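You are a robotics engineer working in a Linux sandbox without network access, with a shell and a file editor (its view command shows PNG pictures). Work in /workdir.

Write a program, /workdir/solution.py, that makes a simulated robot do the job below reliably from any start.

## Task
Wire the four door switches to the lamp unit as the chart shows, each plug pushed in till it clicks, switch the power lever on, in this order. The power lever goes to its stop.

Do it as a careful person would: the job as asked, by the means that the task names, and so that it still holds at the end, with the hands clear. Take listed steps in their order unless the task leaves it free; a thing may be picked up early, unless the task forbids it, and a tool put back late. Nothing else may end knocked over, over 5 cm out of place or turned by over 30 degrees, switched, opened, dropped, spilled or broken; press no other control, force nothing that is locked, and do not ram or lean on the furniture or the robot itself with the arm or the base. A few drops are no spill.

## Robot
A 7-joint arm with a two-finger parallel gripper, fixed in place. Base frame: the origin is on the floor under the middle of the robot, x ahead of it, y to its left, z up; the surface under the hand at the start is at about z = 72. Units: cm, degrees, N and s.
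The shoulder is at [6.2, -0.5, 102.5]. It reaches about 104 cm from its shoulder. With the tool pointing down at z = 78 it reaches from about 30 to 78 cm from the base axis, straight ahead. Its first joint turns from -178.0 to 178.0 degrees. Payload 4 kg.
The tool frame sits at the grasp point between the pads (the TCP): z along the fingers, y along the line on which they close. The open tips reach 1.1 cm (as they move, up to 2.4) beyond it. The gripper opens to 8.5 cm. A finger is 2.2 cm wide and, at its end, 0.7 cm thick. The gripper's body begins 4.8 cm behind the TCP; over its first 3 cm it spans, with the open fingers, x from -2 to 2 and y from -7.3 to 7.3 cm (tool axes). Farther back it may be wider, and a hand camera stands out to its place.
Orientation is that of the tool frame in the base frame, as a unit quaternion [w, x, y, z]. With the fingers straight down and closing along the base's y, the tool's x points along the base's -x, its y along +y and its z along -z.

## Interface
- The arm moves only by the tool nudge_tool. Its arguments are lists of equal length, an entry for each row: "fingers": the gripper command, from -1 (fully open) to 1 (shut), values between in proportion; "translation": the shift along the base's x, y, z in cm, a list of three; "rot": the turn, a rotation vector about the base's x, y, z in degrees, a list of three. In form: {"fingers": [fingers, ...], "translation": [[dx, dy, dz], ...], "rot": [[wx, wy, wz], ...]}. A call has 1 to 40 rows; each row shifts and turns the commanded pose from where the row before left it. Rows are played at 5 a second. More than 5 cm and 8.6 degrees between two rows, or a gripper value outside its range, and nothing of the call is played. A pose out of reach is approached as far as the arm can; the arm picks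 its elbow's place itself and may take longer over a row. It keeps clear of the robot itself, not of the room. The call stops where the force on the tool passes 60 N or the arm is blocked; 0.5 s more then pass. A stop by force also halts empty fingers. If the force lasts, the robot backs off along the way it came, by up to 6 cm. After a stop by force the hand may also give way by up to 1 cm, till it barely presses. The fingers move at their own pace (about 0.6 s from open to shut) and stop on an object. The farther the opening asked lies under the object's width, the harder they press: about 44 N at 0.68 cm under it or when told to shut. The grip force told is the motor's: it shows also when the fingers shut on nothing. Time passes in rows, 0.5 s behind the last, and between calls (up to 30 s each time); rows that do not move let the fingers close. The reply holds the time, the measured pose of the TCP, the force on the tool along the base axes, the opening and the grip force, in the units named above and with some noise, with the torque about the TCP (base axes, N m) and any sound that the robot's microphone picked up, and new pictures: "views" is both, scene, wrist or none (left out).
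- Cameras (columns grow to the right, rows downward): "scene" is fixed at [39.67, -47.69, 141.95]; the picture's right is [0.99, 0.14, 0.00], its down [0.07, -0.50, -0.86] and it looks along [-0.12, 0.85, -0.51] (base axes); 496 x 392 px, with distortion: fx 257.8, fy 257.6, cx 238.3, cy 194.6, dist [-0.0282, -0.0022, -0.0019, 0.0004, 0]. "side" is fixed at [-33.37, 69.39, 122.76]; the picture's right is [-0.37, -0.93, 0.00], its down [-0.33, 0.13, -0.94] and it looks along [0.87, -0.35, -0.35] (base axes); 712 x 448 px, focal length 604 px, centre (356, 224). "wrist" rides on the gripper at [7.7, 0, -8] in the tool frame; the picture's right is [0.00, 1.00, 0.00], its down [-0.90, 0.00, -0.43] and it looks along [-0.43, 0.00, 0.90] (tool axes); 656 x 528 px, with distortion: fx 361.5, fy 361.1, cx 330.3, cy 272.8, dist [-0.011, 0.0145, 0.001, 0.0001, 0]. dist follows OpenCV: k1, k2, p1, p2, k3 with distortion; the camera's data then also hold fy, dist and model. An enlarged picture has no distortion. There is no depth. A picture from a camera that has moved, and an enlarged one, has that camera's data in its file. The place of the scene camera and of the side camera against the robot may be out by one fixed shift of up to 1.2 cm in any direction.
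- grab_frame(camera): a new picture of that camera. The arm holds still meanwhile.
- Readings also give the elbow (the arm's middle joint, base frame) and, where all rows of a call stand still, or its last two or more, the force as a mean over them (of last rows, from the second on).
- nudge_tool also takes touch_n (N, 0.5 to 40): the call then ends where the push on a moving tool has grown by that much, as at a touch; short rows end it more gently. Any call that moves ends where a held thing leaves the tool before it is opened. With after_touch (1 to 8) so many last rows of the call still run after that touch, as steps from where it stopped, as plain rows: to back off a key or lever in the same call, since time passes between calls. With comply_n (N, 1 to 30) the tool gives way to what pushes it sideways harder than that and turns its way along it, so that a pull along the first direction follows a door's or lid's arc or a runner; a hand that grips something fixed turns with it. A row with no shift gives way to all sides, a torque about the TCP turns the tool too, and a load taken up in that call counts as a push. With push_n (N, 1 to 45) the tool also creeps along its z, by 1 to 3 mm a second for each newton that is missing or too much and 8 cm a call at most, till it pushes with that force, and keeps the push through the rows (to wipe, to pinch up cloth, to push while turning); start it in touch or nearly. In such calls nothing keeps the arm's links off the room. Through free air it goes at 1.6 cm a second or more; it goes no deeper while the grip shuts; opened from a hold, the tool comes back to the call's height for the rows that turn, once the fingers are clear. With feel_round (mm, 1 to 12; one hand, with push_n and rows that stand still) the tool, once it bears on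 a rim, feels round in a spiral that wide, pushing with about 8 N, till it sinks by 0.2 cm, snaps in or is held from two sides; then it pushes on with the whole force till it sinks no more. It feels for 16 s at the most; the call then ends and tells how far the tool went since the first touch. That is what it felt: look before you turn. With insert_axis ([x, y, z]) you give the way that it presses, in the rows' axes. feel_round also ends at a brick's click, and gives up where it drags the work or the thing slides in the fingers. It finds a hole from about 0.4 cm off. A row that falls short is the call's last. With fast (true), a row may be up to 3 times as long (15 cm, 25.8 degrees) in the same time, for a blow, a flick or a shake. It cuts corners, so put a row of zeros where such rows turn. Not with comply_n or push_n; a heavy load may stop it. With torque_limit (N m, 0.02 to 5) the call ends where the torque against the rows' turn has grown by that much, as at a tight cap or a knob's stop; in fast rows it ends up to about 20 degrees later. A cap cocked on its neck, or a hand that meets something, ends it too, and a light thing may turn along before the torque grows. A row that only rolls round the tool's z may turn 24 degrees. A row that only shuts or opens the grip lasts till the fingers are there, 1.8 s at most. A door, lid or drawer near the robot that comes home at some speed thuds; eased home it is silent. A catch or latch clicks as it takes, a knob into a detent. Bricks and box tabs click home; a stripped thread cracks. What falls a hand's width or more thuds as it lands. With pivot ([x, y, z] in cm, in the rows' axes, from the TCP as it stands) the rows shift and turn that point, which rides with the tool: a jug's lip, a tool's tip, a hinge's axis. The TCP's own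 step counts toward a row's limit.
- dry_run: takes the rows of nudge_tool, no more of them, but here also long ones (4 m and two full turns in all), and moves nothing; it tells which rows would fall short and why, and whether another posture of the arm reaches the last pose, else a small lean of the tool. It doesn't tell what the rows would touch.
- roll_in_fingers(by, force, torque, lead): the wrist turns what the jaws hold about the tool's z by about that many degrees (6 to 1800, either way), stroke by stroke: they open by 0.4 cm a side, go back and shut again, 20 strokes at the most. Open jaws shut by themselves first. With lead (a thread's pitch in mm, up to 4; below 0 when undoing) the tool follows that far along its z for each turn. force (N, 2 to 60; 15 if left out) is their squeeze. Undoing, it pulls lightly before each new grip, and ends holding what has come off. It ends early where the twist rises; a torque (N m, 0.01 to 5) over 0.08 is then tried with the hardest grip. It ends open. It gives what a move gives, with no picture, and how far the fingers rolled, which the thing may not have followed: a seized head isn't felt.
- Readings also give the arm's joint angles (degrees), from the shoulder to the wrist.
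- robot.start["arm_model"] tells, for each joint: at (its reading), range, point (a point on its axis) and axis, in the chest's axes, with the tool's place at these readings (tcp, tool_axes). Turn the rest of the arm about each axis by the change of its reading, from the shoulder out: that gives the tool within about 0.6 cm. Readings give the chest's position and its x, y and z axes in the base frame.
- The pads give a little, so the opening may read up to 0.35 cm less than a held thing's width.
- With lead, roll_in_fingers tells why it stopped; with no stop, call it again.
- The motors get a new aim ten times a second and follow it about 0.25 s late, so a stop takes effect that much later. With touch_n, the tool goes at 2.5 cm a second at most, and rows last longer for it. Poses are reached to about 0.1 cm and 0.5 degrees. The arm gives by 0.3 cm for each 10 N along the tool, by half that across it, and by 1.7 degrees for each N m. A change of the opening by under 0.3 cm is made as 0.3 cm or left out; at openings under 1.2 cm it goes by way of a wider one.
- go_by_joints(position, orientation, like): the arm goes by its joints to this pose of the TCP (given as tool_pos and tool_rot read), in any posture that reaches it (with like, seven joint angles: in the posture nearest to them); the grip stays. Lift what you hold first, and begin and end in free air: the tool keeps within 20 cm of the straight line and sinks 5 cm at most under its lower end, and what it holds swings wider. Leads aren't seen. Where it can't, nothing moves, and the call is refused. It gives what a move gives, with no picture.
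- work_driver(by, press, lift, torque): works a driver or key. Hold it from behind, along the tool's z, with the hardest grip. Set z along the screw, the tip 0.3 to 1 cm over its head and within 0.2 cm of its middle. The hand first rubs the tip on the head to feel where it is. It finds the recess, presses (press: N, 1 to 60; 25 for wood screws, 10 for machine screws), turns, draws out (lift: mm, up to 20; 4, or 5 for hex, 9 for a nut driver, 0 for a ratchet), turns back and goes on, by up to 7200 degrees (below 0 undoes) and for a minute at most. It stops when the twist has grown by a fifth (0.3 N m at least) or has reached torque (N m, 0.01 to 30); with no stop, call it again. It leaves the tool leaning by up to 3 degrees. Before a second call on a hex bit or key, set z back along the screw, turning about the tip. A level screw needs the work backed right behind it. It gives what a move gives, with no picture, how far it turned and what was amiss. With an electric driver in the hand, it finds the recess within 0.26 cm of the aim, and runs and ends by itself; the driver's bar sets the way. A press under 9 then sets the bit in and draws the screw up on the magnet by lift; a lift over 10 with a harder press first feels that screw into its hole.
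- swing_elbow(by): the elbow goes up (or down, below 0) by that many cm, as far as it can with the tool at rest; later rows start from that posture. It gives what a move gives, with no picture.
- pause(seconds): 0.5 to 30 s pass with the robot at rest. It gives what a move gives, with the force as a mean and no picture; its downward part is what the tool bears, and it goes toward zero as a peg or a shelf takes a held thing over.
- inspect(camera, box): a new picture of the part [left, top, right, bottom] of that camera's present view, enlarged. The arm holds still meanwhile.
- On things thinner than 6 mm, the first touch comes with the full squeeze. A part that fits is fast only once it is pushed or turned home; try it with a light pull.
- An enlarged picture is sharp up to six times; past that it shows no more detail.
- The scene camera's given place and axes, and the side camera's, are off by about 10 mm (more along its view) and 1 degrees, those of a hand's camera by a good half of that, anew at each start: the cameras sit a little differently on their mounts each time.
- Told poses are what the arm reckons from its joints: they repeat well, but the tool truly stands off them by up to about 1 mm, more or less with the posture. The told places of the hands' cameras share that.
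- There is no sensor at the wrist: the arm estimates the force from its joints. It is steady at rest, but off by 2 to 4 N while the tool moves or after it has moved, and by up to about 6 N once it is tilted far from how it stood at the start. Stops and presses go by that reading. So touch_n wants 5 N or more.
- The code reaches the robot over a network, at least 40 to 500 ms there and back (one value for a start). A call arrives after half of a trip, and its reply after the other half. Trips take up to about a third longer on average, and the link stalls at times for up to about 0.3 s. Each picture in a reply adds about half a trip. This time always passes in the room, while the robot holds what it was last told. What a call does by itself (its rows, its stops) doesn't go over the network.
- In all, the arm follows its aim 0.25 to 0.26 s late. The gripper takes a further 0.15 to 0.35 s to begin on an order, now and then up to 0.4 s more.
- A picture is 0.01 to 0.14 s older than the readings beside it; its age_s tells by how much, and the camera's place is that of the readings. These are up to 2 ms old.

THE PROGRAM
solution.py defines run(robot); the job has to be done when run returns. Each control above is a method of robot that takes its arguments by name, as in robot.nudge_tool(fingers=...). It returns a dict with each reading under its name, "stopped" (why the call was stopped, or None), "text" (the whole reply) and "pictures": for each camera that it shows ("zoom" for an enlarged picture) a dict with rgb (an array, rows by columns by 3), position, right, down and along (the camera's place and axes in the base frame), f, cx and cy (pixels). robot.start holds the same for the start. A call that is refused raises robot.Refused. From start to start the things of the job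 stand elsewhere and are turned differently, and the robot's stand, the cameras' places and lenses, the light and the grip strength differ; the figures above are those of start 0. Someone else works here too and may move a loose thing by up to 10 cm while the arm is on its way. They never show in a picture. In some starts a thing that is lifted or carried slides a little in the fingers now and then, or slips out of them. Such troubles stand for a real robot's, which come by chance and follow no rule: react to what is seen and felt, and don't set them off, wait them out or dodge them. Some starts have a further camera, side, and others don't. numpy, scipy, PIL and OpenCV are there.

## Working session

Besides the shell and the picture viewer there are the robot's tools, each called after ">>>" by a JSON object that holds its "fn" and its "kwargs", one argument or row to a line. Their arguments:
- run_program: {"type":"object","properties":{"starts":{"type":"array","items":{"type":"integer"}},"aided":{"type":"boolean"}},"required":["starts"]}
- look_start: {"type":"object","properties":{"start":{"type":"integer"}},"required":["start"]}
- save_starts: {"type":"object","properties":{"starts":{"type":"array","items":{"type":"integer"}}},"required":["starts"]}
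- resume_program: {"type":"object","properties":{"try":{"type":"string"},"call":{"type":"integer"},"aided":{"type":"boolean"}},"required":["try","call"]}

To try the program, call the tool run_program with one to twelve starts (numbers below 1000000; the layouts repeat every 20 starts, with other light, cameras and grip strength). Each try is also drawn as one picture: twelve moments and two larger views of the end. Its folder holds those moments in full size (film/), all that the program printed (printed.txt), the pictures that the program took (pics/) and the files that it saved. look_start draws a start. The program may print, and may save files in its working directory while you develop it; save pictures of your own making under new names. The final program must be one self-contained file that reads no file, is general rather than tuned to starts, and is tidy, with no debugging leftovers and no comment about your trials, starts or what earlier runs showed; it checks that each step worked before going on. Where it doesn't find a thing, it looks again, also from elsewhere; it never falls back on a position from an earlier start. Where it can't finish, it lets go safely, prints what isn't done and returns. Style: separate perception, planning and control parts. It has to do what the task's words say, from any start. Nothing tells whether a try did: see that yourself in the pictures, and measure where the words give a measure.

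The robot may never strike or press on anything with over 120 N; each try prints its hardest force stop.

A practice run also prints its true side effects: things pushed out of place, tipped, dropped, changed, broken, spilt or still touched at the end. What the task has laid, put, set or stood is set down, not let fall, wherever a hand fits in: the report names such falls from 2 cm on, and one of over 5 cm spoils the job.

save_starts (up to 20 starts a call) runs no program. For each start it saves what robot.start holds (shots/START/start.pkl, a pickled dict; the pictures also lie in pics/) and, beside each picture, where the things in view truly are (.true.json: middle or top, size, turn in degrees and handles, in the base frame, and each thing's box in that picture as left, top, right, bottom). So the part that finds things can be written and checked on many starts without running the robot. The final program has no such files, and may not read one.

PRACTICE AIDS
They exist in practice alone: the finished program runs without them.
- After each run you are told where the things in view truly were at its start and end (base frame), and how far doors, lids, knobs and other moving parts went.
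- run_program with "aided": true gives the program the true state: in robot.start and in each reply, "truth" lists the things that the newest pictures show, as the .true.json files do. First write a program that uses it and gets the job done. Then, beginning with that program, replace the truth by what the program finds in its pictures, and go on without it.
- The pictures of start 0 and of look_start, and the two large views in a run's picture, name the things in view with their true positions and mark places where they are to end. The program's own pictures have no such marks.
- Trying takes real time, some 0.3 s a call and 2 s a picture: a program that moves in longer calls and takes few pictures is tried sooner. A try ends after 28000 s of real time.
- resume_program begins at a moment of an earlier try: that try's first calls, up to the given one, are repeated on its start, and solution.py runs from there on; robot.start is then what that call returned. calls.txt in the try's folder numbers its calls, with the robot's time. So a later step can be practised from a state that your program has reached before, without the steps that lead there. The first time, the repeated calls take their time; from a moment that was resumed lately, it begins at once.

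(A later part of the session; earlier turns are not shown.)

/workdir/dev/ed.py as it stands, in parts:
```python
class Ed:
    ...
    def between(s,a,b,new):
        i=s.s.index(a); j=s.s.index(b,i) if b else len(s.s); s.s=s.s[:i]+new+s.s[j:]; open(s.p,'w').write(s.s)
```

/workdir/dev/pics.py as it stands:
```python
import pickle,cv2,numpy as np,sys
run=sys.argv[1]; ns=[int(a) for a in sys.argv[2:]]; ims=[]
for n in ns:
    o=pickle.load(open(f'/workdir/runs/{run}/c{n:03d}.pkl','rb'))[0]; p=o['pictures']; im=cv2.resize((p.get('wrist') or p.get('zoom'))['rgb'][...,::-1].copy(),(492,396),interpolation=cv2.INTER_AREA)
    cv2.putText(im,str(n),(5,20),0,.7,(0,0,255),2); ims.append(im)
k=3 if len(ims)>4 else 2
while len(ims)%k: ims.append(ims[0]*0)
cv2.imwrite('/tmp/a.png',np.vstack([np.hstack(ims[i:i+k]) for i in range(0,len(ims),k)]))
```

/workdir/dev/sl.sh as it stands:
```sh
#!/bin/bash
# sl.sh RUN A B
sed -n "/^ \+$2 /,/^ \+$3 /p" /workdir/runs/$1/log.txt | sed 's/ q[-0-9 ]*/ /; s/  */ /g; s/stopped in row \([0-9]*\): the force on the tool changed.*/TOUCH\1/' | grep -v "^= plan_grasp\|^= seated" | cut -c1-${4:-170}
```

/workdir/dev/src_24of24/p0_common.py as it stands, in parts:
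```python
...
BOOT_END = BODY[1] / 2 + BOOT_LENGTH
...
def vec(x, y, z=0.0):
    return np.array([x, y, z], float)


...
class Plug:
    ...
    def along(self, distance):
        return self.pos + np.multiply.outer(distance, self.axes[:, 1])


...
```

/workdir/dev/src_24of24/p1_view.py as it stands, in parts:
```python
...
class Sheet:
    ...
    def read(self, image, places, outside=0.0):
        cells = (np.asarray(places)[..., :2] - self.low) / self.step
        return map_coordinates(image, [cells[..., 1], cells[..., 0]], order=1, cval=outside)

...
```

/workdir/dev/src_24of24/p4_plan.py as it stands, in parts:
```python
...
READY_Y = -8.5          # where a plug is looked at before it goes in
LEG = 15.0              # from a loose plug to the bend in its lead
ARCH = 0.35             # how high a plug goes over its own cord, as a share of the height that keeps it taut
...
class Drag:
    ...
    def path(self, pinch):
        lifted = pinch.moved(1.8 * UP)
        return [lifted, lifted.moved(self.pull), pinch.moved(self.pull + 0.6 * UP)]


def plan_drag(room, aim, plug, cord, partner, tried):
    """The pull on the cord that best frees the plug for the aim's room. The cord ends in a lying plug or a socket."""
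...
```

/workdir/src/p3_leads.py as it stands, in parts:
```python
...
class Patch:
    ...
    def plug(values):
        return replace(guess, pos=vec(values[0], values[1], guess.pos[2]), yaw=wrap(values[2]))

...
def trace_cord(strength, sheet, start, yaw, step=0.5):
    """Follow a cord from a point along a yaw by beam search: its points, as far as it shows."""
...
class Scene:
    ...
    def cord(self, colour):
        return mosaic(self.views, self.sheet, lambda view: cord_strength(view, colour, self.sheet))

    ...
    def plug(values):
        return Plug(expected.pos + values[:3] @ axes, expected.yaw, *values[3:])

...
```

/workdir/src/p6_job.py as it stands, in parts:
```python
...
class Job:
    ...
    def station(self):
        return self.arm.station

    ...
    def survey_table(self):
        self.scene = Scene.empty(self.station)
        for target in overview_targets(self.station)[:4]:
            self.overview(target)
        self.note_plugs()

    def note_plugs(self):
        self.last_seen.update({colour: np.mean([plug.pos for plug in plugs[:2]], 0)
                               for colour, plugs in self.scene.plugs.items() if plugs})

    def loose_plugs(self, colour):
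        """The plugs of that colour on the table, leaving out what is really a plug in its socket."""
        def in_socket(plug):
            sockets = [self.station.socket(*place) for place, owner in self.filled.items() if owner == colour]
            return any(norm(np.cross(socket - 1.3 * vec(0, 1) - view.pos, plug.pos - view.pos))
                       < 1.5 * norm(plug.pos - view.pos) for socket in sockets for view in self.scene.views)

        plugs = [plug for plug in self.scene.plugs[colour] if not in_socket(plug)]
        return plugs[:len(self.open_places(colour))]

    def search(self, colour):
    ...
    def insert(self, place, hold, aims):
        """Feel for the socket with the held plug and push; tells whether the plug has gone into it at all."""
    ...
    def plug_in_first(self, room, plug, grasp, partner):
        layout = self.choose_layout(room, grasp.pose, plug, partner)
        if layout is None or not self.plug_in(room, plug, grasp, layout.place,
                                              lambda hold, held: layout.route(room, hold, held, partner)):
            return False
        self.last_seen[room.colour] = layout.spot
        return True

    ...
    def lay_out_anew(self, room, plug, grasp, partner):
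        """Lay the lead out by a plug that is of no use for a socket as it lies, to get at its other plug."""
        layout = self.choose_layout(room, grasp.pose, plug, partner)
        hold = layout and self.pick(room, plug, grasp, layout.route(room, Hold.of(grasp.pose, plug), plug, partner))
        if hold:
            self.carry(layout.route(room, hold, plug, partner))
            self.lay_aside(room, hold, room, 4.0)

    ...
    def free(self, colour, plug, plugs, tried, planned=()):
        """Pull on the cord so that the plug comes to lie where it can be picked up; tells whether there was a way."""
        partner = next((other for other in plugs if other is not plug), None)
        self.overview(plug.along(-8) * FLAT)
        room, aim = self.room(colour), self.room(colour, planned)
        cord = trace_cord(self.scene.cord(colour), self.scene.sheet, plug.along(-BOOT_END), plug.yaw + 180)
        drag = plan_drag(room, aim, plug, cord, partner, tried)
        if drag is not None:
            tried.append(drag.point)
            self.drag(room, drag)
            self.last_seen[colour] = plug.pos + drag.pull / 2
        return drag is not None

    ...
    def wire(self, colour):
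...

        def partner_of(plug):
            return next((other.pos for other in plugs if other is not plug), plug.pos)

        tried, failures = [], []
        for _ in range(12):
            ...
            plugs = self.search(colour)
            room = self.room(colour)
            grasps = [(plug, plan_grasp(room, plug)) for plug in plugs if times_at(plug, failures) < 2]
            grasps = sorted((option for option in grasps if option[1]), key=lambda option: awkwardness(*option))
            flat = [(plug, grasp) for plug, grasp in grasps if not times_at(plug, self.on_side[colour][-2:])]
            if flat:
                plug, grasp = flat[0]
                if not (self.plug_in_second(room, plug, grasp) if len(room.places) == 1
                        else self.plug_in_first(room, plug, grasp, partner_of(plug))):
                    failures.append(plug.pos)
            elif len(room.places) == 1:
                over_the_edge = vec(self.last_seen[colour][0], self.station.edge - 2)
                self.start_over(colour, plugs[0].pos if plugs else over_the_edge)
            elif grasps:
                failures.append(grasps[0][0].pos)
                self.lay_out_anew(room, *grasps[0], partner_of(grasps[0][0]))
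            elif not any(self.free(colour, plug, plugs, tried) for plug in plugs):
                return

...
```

View /tmp/a.png

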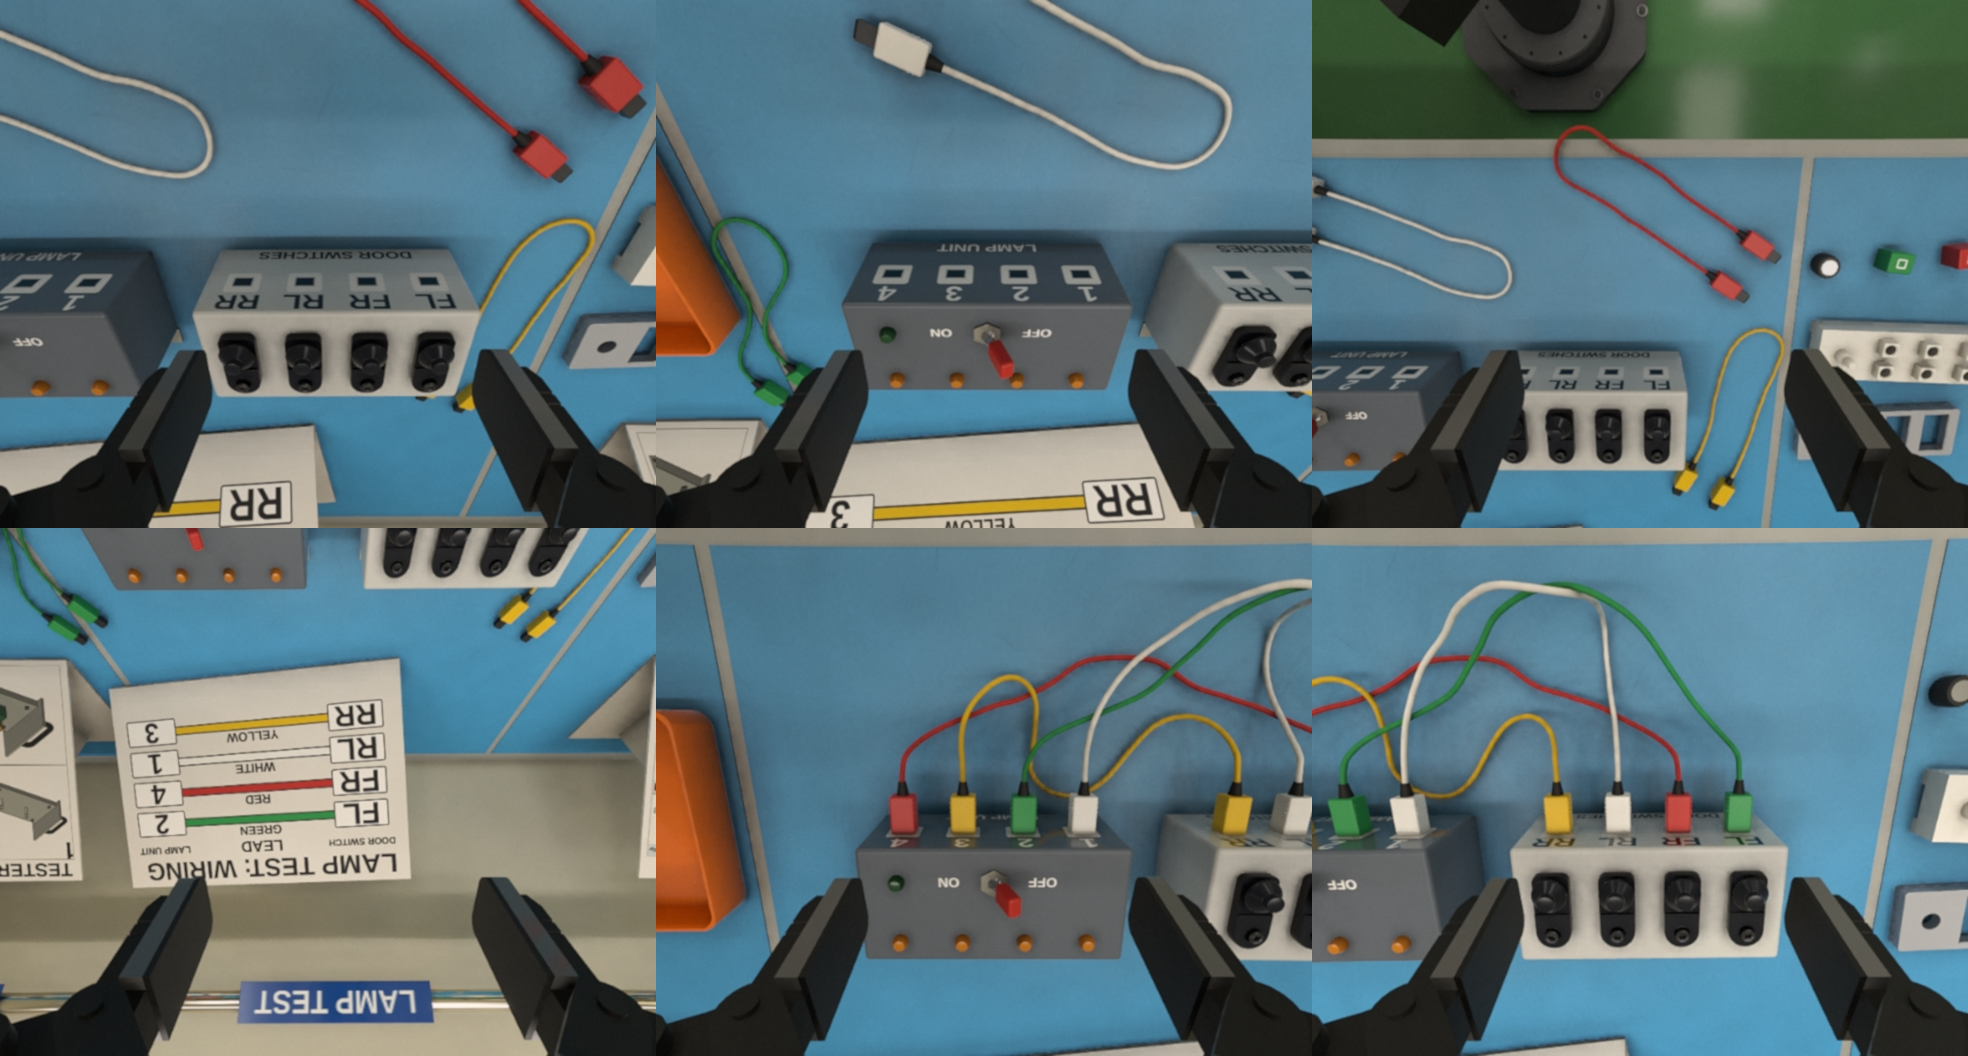

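```bash
cd /workdir; cp -r src dev/src_unaided10; dev/sl.sh 042_start141 57 112 200 | grep -v "^= plan_g" | head -90
```

```text
 57 t164.4 nudge1 [12.35 8.24 23.48] y-0 p-10.1 r0 F[0 1 1] w8.53 g0 {'views': 'wrist'} 
 58 t169.6 nudge13 [-35.28 6.14 23.11] y0 p-5.1 r-0 F[ 1 1 -1] w8.53 g0 
 59 t170.4 nudge1 [-35.26 6.16 23.1 ] y0 p-5.1 r-0 F[ 1 1 -1] w8.53 g0 {'views': 'wrist'} 
= search [Plug([ 5.78 -10.68 0.65] y-112 p0.0 r0 m0.98)] | true w[ 5.66 -10.62 0.54] -114/90h1.3 w[ -1.73 -18.15 0.74] -148/90h1.6
 60 t174.5 nudge1 [-35.27 6.15 23.1 ] y0 p-5.1 r-0 F[ 1 1 -1] w8.53 g0 
 61 t177.3 nudge11 [ -0.67 -10.47 35.97] y-0 p0.5 r0 F[1 1 0] w8.53 g0 
 62 t179.9 go_by0 [ -0.68 -10.3 35.95] y0 p-0.0 r0 F[1 0 0] w8.53 g0 
= choose_layout Layout([ 3.08 -11. ] t0) | true w[ 5.66 -10.62 0.54] -114/90h1.3 w[ -1.73 -18.15 0.74] -148/90h1.6
> plug_in white Plug([ 5.78 -10.68 0.65] y-112 p0.0 r0 m0.98) Grasp(Pose([ 5.02 -10.37 2.71] y-112 p10 r0) o3.0) [door, 2] 
 63 t184.5 nudge17 [ 5.07 -10.52 15. ] y-112 p10.0 r-1 F[1 0 0] w3.02 g0 
 64 t185.3 nudge1 [ 5.07 -10.53 15.02] y-112 p10.1 r-0 F[1 0 0] w3.02 g0 {'views': 'wrist'} 
= refine_plug Plug([ 5.79 -10.72 0.65] y-115 p0.0 r0 m0.98) | true w[ 5.66 -10.62 0.54] -114/90h1.3 w[ -1.73 -18.15 0.74] -148/90h1.6
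= between_fingers False | true w[ 5.66 -10.62 0.54] -114/90h1.3 w[ -1.73 -18.15 0.74] -148/90h1.6
 65 t187.0 nudge3 [ 5.04 -10.33 8.7 ] y-115 p9.8 r0 F[1 0 0] w3.02 g0 
 66 t189.3 nudge5 [ 5.02 -10.38 4.33] y-115 p10.0 r-0 F[ 1 -1 0] w3.02 g0 {'touch_n': 12} 
 67 t191.3 nudge7 [ 5.09 -10.36 2.74] y-115 p9.9 r0 F[0 0 1] w3.02 g0 {'touch_n': 7} 
= lower_onto 0.03 
 68 t192.9 nudge3 [ 5.08 -10.37 2.74] y-115 p9.9 r0 F[1 0 1] w1.58 g33 
= pick Hold([-0.42 -0. 2.2 ] p9.9 r0) | true w[ 5.74 -10.54 0.64] -115/90h1.3 w[ -1.73 -18.15 0.74] -148/90h1.6
> carry [Pose([ 5.08 -10.38 10.09] y-115 p10 r0), Pose([ 5.07 -10.38 13.09] y-115 p10 r0), Pose([ 6.76 -10.44 20.39] y-110 p10 r0), Pose([ 8.46 -10.5 27.69] y-105 p10 r0)]
 69 t207.4 nudge40 [ 10.24 -10.65 35.21] y-100 p10.1 r-0 F[ 0 -2 -7] w1.58 g32 {'touch_n': 14} ['TOUCH19
 70 t211.1 nudge8 [ 8.54 -10.35 27.97] y-105 p10.0 r1 F[1 1 0] w1.58 g33 {'touch_n': 14} 
= carry False 
> lay_aside white Hold([-0.42 -0. 2.2 ] p9.9 r0) white 4.00
> carry [Pose([ 8.51 -10.46 5.59] y-105 p10 r0), Pose([ 9.19 -8.71 5.59] y-99 p10 r0), Pose([ 9.88 -6.93 5.59] y-95 p10 r0), Pose([ 9.89 -6.86 5.59] y-100 p10 r0)]
 71 t222.4 nudge15 [ 9.86 -6.81 5.47] y-100 p9.9 r-0 F[ 1 -1 -2] w1.58 g33 {'touch_n': 14} 
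= carry True 
> put_down white Hold([-0.42 -0. 2.2 ] p9.9 r0)
 72 t223.4 nudge2 [ 9.82 -6.88 4.25] y-100 p9.7 r0 F[0 0 0] w1.58 g33 {'touch_n': 12} 
 73 t225.2 nudge6 [ 9.85 -6.82 2.79] y-100 p10.2 r0 F[1 0 2] w1.58 g33 {'touch_n': 7} 
 74 t226.8 nudge3 [ 9.85 -6.82 2.79] y-100 p10.1 r0 F[1 0 1] w2.99 g0 
 75 t228.7 nudge7 [ 9.85 -6.84 14.97] y-100 p9.8 r-0 F[ 1 0 -1] w2.99 g0 
= put_down None | true w[10.77 -7.14 0.74] -86/74h2.3 w[ 2.95 -20.97 -23.36] -119/14h4.0
= lay_aside None | true w[10.77 -7.14 0.74] -86/74h2.3 w[ 2.95 -20.97 -23.36] -119/14h4.0
= plug_in False | true w[10.77 -7.14 0.74] -86/74h2.3 w[ 2.95 -20.97 -23.36] -119/14h4.0
 76 t232.6 nudge16 [ 4.35 -10.82 23.51] y0 p-9.9 r0 F[ 1 0 -2] w8.53 g0 
 77 t233.3 nudge1 [ 4.36 -10.84 23.51] y0 p-9.9 r0 F[ 1 0 -2] w8.53 g0 {'views': 'wrist'} 
 78 t236.5 nudge7 [12.46 8.09 23.49] y0 p-10.0 r0 F[ 0 1 -1] w8.53 g0 
 79 t237.2 nudge1 [12.45 8.08 23.53] y0 p-9.8 r0 F[ 0 1 -1] w8.53 g0 {'views': 'wrist'} 
 80 t241.6 nudge9 [-11.02 -10.82 23.52] y-0 p-10.0 r-0 F[ 0 0 -1] w8.53 g0 
 81 t242.4 nudge1 [-10.99 -10.78 23.52] y-0 p-10.1 r-0 F[ 0 0 -1] w8.53 g0 {'views': 'wrist'} 
 82 t245.2 nudge7 [-10.95 12.07 23.43] y-0 p-9.9 r0 F[0 0 0] w8.53 g0 
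 83 t246.0 nudge1 [-10.94 12.1 23.45] y-0 p-9.8 r0 F[1 0 0] w8.53 g0 {'views': 'wrist'} 
 84 t250.4 nudge9 [-27.38 -10.87 23.63] y-0 p-10.0 r0 F[ 1 0 -1] w8.53 g0 
 85 t251.2 nudge1 [-27.38 -10.83 23.62] y-0 p-10.0 r0 F[ 1 0 -1] w8.53 g0 {'views': 'wrist'} 
 86 t254.5 nudge6 [-35.35 6.19 23.12] y0 p-5.2 r-0 F[1 1 0] w8.53 g0 
 87 t255.2 nudge1 [-35.33 6.18 23.15] y-0 p-5.2 r-0 F[ 2 0 -1] w8.53 g0 {'views': 'wrist'} 
= search [Plug([10.88 -7.23 0.65] y-84 p0.0 r0 m0.97)] | true w[10.77 -7.14 0.74] -86/74h2.3 w[ 2.95 -20.97 -23.36] -119/14h4.0
= choose_layout Layout([-35. -13.] t0) | true w[10.77 -7.14 0.74] -86/74h2.3 w[ 2.95 -20.97 -23.36] -119/14h4.0
> plug_in white Plug([10.88 -7.23 0.65] y-84 p0.0 r0 m0.97) Grasp(Pose([10.07 -7.31 2.71] y-84 p10 r0) o3.0) [lamp, 0] 
 88 t263.3 nudge14 [10.18 -7.39 14.96] y-84 p9.8 r0 F[1 0 0] w3.02 g0 
 89 t264.1 nudge1 [10.13 -7.37 14.95] y-84 p9.9 r0 F[1 0 0] w3.02 g0 {'views': 'wrist'} 
= refine_plug Plug([10.89 -7.17 0.88] y-86 p-12.0 r0 m0.97) | true w[10.77 -7.14 0.74] -86/74h2.3 w[ 2.95 -20.97 -23.36] -119/14h4.0
= between_fingers False | true w[10.77 -7.14 0.74] -86/74h2.3 w[ 2.95 -20.97 -23.36] -119/14h4.0
 90 t265.8 nudge3 [10.38 -7.24 8.78] y-86 p1.8 r0 F[1 0 0] w3.02 g0 
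 91 t268.2 nudge5 [10.37 -7.27 4.46] y-86 p1.7 r-0 F[1 0 1] w3.02 g0 {'touch_n': 12} 
 92 t270.1 nudge7 [10.47 -7.11 2.85] y-86 p1.3 r-0 F[0 1 1] w3.02 g0 {'touch_n': 7} 
= lower_onto 0.02 
 93 t271.7 nudge3 [10.47 -7.12 2.84] y-86 p1.3 r-0 F[0 1 1] w1.58 g33 
= pick Hold([-0.38 -0. 1.97] p13.3 r-0) | true w[10.7 -6.94 0.74] -85/74h2.3 w[ 2.95 -20.97 -23.36] -119/14h4.0
> carry [Pose([10.07 -7.14 9.83] y-86 p13 r0), Pose([10.07 -7.13 12.83] y-86 p13 r-0), Pose([11.78 -7.03 20.13] y-86 p13 r-0), Pose([13.49 -6.94 27.43] y-86 p13 r-0)]
 94 t285.8 nudge40 [15.21 -7.31 34.16] y-85 p13.1 r-1 F[ 1 -2 -6] w1.58 g33 {'touch_n': 14} ['TOUCH19
 95 t289.1 nudge7 [13.52 -6.83 27.69] y-86 p13.3 r0 F[0 0 0] w1.58 g33 {'touch_n': 14} 
= carry False 
> lay_aside white Hold([-0.38 -0. 1.97] p13.3 r-0) white 4.00
> carry [Pose([13.52 -6.85 5.33] y-86 p13 r0), Pose([14.69 -8.46 5.33] y-85 p13 r0), Pose([ 15.86 -10.02 5.33] y-88 p13 r0), Pose([ 15.88 -10.21 5.33] y-75 p13 r0)]
 96 t300.6 nudge16 [ 15.88 -10.16 5.41] y-75 p13.4 r0 F[0 1 0] w1.58 g33 {'touch_n': 14} 
= carry True 
> put_down white Hold([-0.38 -0. 1.97] p13.3 r-0)
 97 t301.7 nudge2 [ 15.87 -10.16 3.91] y-75 p13.0 r-0 F[0 0 0] w1.58 g32 {'touch_n': 12} 
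 98 t303.3 nudge5 [ 15.92 -10.14 2.53] y-75 p13.4 r0 F[1 0 1] w1.58 g33 {'touch_n': 7} 
 99 t304.9 nudge3 [ 15.91 -10.15 2.54] y-75 p13.4 r0 F[1 0 1] w2.99 g0 
 100 t306.8 nudge7 [ 15.83 -10.21 15. ] y-75 p13.3 r0 F[ 1 0 -1] w2.99 g0 
= put_down None | true w[ 16.61 -10.12 1.04] -70/62h2.9 w[ 8.73 -21.23 -26.96] -168/14h4.0
= lay_aside None | true w[ 16.61 -10.12 1.04] -70/62h2.9 w[ 8.73 -21.23 -26.96] -168/14h4.0
= plug_in False | true w[ 16.61 -10.12 1.04] -70/62h2.9 w[ 8.73 -21.23 -26.96] -168/14h4.0
 101 t309.9 nudge12 [ 4.42 -10.76 23.47] y0 p-9.9 r0 F[1 0 0] w8.53 g0 
 102 t310.7 nudge1 [ 4.44 -10.77 23.46] y0 p-9.9 r0 F[1 0 0] w8.53 g0 {'views': 'wrist'} 
 103 t313.8 nudge7 [12.35 8.2 23.4 ] y0 p-10.0 r0 F[ 0 -1 -1] w8.53 g0 
 104 t314.5 nudge1 [12.35 8.17 23.43] y0 p-9.9 r0 F[ 0 -1 -1] w8.53 g0 {'views': 'wrist'} 
 105 t318.2 nudge9 [-10.93 -10.83 23.59] y-0 p-10.0 r-0 F[ 0 2 -1] w8.53 g0 
 106 t318.9 nudge1 [-10.91 -10.8 23.58] y-0 p-10.1 r-0 F[ 0 2 -1] w8.53 g0 {'views': 'wrist'} 
 107 t321.6 nudge7 [-10.96 12.14 23.5 ] y0 p-9.9 r0 F[ 2 1 -1] w8.53 g0 
 108 t322.4 nudge1 [-10.96 12.13 23.53] y0 p-9.8 r-0 F[ 2 1 -1] w8.53 g0 {'views': 'wrist'} 
 109 t327.1 nudge9 [-27.3 -10.82 23.46] y0 p-9.9 r0 F[1 1 0] w8.53 g0 
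 110 t327.9 nudge1 [-27.3 -10.83 23.46] y0 p-10.0 r0 F[1 1 0] w8.53 g0 {'views': 'wrist'} 
 111 t332.1 nudge6 [-35.29 6.09 23.16] y0 p-5.4 r-0 F[ 0 1 -1] w8.53 g0 
 112 t332.9 nudge1 [-35.28 6.06 23.17] y0 p-5.3 r-0 F[ 0 1 -1] w8.53 g0 {'views': 'wrist'} 
```

```bash
cd /workdir; cat dev/slides.py | head -30; for f in runs/0[0-3]*/log.txt runs/04[01]*/log.txt; do grep -H -i "left the\|no longer\|thud" $f | cut -c1-230 | sed 's/ q[-0-9 ]*/ /' | head -2; done | tail -40
```

```text
import sys,re,numpy as np
for run in sys.argv[1:]:
    out=[];a=None
    for l in open(f'/workdir/runs/{run}/log.txt'):
        m=re.match(r"= (pick|checked_hold) Hold\(\[(.*?)\] p(\S+) r(\S+)\)",l)
        if 'left the' in l: out.append('LEFT@'+l.split()[0])
        if not m: continue
        v=np.r_[np.array(m[2].split(),float)[[0,2]],float(m[3])]
        if m[1]=='pick': a=v
        elif a is not None: d=v-a; out.append(f'{d[0]:+.1f}{d[1]:+.1f}/{d[2]:.0f}'); a=None
    print(run[4:],' '.join(out))
runs/028_start48/log.txt:  195 t551.3 nudge19 [ 1.09 -2.58  6.37] y0 p5.9 r-21 F[1 0 2] w0.0 g22 {'touch_n': 11} ['stopped in row 9: the held thing left the tool; the commande']
runs/028_start49/log.txt:  66 t197.0 nudge40 [-25.01  -8.04   7.02] y88 p10.4 r-0 F[0 1 0] w0.0 g24 {'touch_n': 14} ['stopped in row 3: the held thing left the tool; the commande']
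runs/033_start67/log.txt:  145 t499.4 nudge19 [-16.9   -3.08   6.95] y-0 p25.0 r-19 F[ 2 -2  5] w0.0 g22 {'touch_n': 11} ['stopped in row 12: the held thing left the tool; the command']
runs/033_start67/log.txt:  320 t1001.5 nudge18 [ -2.55 -14.89  10.04] y-45 p9.8 r1 F[2 1 4] w1.34 g27 {'touch_n': 14} ['stopped in row 7: the held thing left the tool; the commande']
runs/037_start62/log.txt:  53 t132.4 nudge17 [-27.16  -6.46   5.7 ] y107 p-0.3 r0 F[0 0 0] w0.0 g21 {'touch_n': 14} ['stopped in row 10: the held thing left the tool; the command']
runs/037_start62/log.txt:  1378 t4169.2 nudge3 [-8.05 -5.5  28.57] y-23 p10.7 r1 F[ 0  3 -1] w3.05 g0 ['heard: thud']
runs/037_start78/log.txt:  558 t1683.5 nudge3 [-16.13 -11.15   2.66] y-13 p9.9 r-0 F[-1  0  5] w1.36 g33 ['stopped in row 3: the held thing left the tool; the commande']
runs/037_start78/log.txt:  1605 t4949.6 nudge40 [-9.11 -3.06 49.97] y87 p5.1 r-14 F[-1  2  1] w0.0 g23 {'touch_n': 14} ['heard: thud', 'stopped in row 27: the held thing left the tool; the command']
```

```bash
cd /workdir; grep "^= search" runs/042_start143/log.txt | sed -n '6,8p' | cut -c1-260; python3 dev/pics.py 042_start143 132 134 140 144
```

```text
= search [Plug([-15.92  10.23   0.65] y-76 p0.0 r0 m0.87)] | true y[-15.92  10.2    0.96] -73/87h2.1 y[-10.07   5.4    1.86] -31/21h4.2
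= search [Plug([ 8.68 13.38  0.65] y4 p0.0 r0 m0.95), Plug([ 4.03 12.93  0.65] y8 p0.0 r0 m0.92)] | true g[ 4.15 12.95  0.56] 5/90h1.3 g[ 8.75 13.44  0.56] 5/90h1.3
= search [Plug([-28.22 -13.17   0.65] y4 p0.0 r0 m0.96), Plug([-21.02 -11.37   0.65] y12 p0.0 r0 m0.94)] | true g[-28.2  -12.98   0.56] 3/90h1.3 g[-21.01 -11.36   0.76] 8/79h2.0
```

View /tmp/a.png

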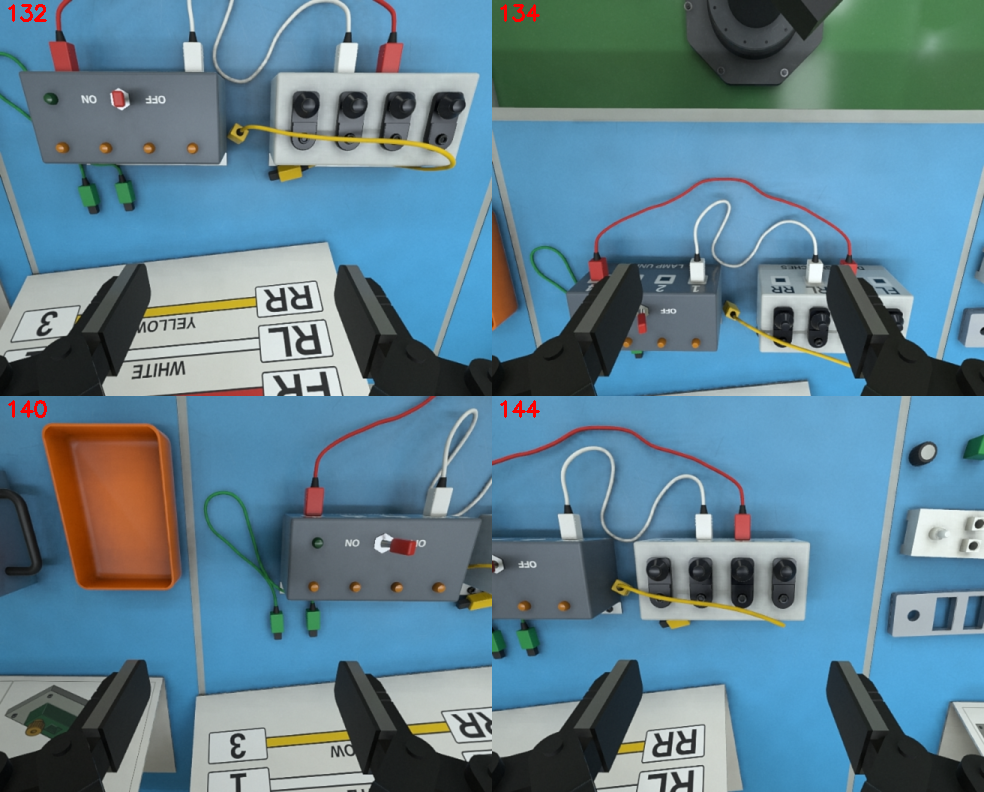

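```bash
cd /workdir; cat dev/ed.py; python3 - <<'E'
import sys; sys.path.insert(0,'dev')
from ed import Ed
p='src/p6_job.py'; s=open(p).read()
s=s.replace('''        self.note_plugs()
        return plugs

    # ---- handling a lead
''','''        self.note_plugs()
        return plugs

    def cord_from(self, colour, plug):
        return trace_cord(self.scene.cord(colour), self.scene.sheet, plug.along(-BOOT_END), plug.yaw + 180)

    def other_end(self, colour, plug, plugs):
        """Where the lead's other plug is seen, or else where the cord ends, which may be over the table's edge."""
        for other in plugs:
            if other is not plug:
                return other.pos
        x, y, _ = self.cord_from(colour, plug)[-1]
        return vec(x, y if y > self.station.edge + 2.5 else self.station.edge - OVERHANG)

    # ---- handling a lead
''')
s=s.replace('''        cord = trace_cord(self.scene.cord(colour), self.scene.sheet, plug.along(-BOOT_END), plug.yaw + 180)
        drag = plan_drag(room, aim, plug, cord, partner, tried)
''','''        drag = plan_drag(room, aim, plug, self.cord_from(colour, plug), partner, tried)
''')
s=s.replace('''        def partner_of(plug):
            return next((other.pos for other in plugs if other is not plug), plug.pos)

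''','')
s=s.replace('''else self.plug_in_first(room, plug, grasp, partner_of(plug))):''','''else self.plug_in_first(room, plug, grasp, self.other_end(colour, plug, plugs))):''')
s=s.replace('''                failures.append(grasps[0][0].pos)
                self.lay_out_anew(room, *grasps[0], partner_of(grasps[0][0]))
''','''                plug, grasp = grasps[0]
                failures.append(plug.pos)
                self.lay_out_anew(room, plug, grasp, self.other_end(colour, plug, plugs))
''')
s=s.replace("self.station.edge - 2)\n                self.start_over","self.station.edge - OVERHANG)\n                self.start_over")
open(p,'w').write(s)
p='src/p4_plan.py'; s=open(p).read()
s=s.replace('''LEG = 15.0 ''','''OVERHANG = 4.5          # how far off the table a plug that hangs over its edge is drawn up
LEG = 15.0 ''')
open(p,'w').write(s)
E
diff -r src dev/src_unaided10; grep -c "start_over" runs/0[34]*/log.txt | grep -v ":0" | tail -20
```

```text
class Ed:
    def __init__(s,p): s.p='/workdir/'+p; s.s=open(s.p).read()
    def sub(s,a,b):
        assert s.s.count(a)==1,(s.s.count(a),a); s.s=s.s.replace(a,b); open(s.p,'w').write(s.s)
    def between(s,a,b,new):
        i=s.s.index(a); j=s.s.index(b,i) if b else len(s.s); s.s=s.s[:i]+new+s.s[j:]; open(s.p,'w').write(s.s)
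diff -r src/p4_plan.py dev/src_unaided10/p4_plan.py
10d9
< OVERHANG = 4.5          # how far off the table a plug that hangs over its edge is drawn up
diff -r src/p6_job.py dev/src_unaided10/p6_job.py
109,119d108
<     def cord_from(self, colour, plug):
<         return trace_cord(self.scene.cord(colour), self.scene.sheet, plug.along(-BOOT_END), plug.yaw + 180)
< 
<     def other_end(self, colour, plug, plugs):
<         """Where the lead's other plug is seen, or else where the cord ends, which may be over the table's edge."""
<         for other in plugs:
<             if other is not plug:
<                 return other.pos
<         x, y, _ = self.cord_from(colour, plug)[-1]
<         return vec(x, y if y > self.station.edge + 2.5 else self.station.edge - OVERHANG)
< 
344c333,334
<         drag = plan_drag(room, aim, plug, self.cord_from(colour, plug), partner, tried)
---
>         cord = trace_cord(self.scene.cord(colour), self.scene.sheet, plug.along(-BOOT_END), plug.yaw + 180)
>         drag = plan_drag(room, aim, plug, cord, partner, tried)
370a361,363
>         def partner_of(plug):
>             return next((other.pos for other in plugs if other is not plug), plug.pos)
> 
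385c378
<                         else self.plug_in_first(room, plug, grasp, self.other_end(colour, plug, plugs))):
---
>                         else self.plug_in_first(room, plug, grasp, partner_of(plug))):
388c381
<                 over_the_edge = vec(self.last_seen[colour][0], self.station.edge - OVERHANG)
---
>                 over_the_edge = vec(self.last_seen[colour][0], self.station.edge - 2)
391,393c384,385
<                 plug, grasp = grasps[0]
<                 failures.append(plug.pos)
<                 self.lay_out_anew(room, plug, grasp, self.other_end(colour, plug, plugs))
---
>                 failures.append(grasps[0][0].pos)
>                 self.lay_out_anew(room, *grasps[0], partner_of(grasps[0][0]))
runs/033_start67/log.txt:6
runs/033_start903/log.txt:4
runs/035_start64/log.txt:2
runs/035_start65/log.txt:2
runs/037_start62/log.txt:16
runs/037_start78/log.txt:2
runs/039_start66/log.txt:4
runs/040_start76/log.txt:2
runs/040_start902/log.txt:2
runs/041_start104/log.txt:2
runs/042_start141/log.txt:4
runs/042_start159/log.txt:4
```

```bash
cd /workdir; python3 - <<'E'
import sys; sys.path.insert(0,'dev')
from ed import Ed
e=Ed('src/p6_job.py')
e.between('    def other_end(','    # ---- handling a lead','''    def other_end(self, colour, plug, plugs):
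        """Where the lead's other plug is. One that is not seen lies hidden near by or hangs over the table's edge."""
        for other in plugs:
            if other is not plug:
                return other.pos
        x, y, _ = self.cord_from(colour, plug)[-1]
        return plug.pos if y > self.station.edge + 2.5 else vec(x, self.station.edge - OVERHANG)

''')
E
awk 'length>120' src/*.py; dev/build.sh e5
```

```text
2179 solution.py
```

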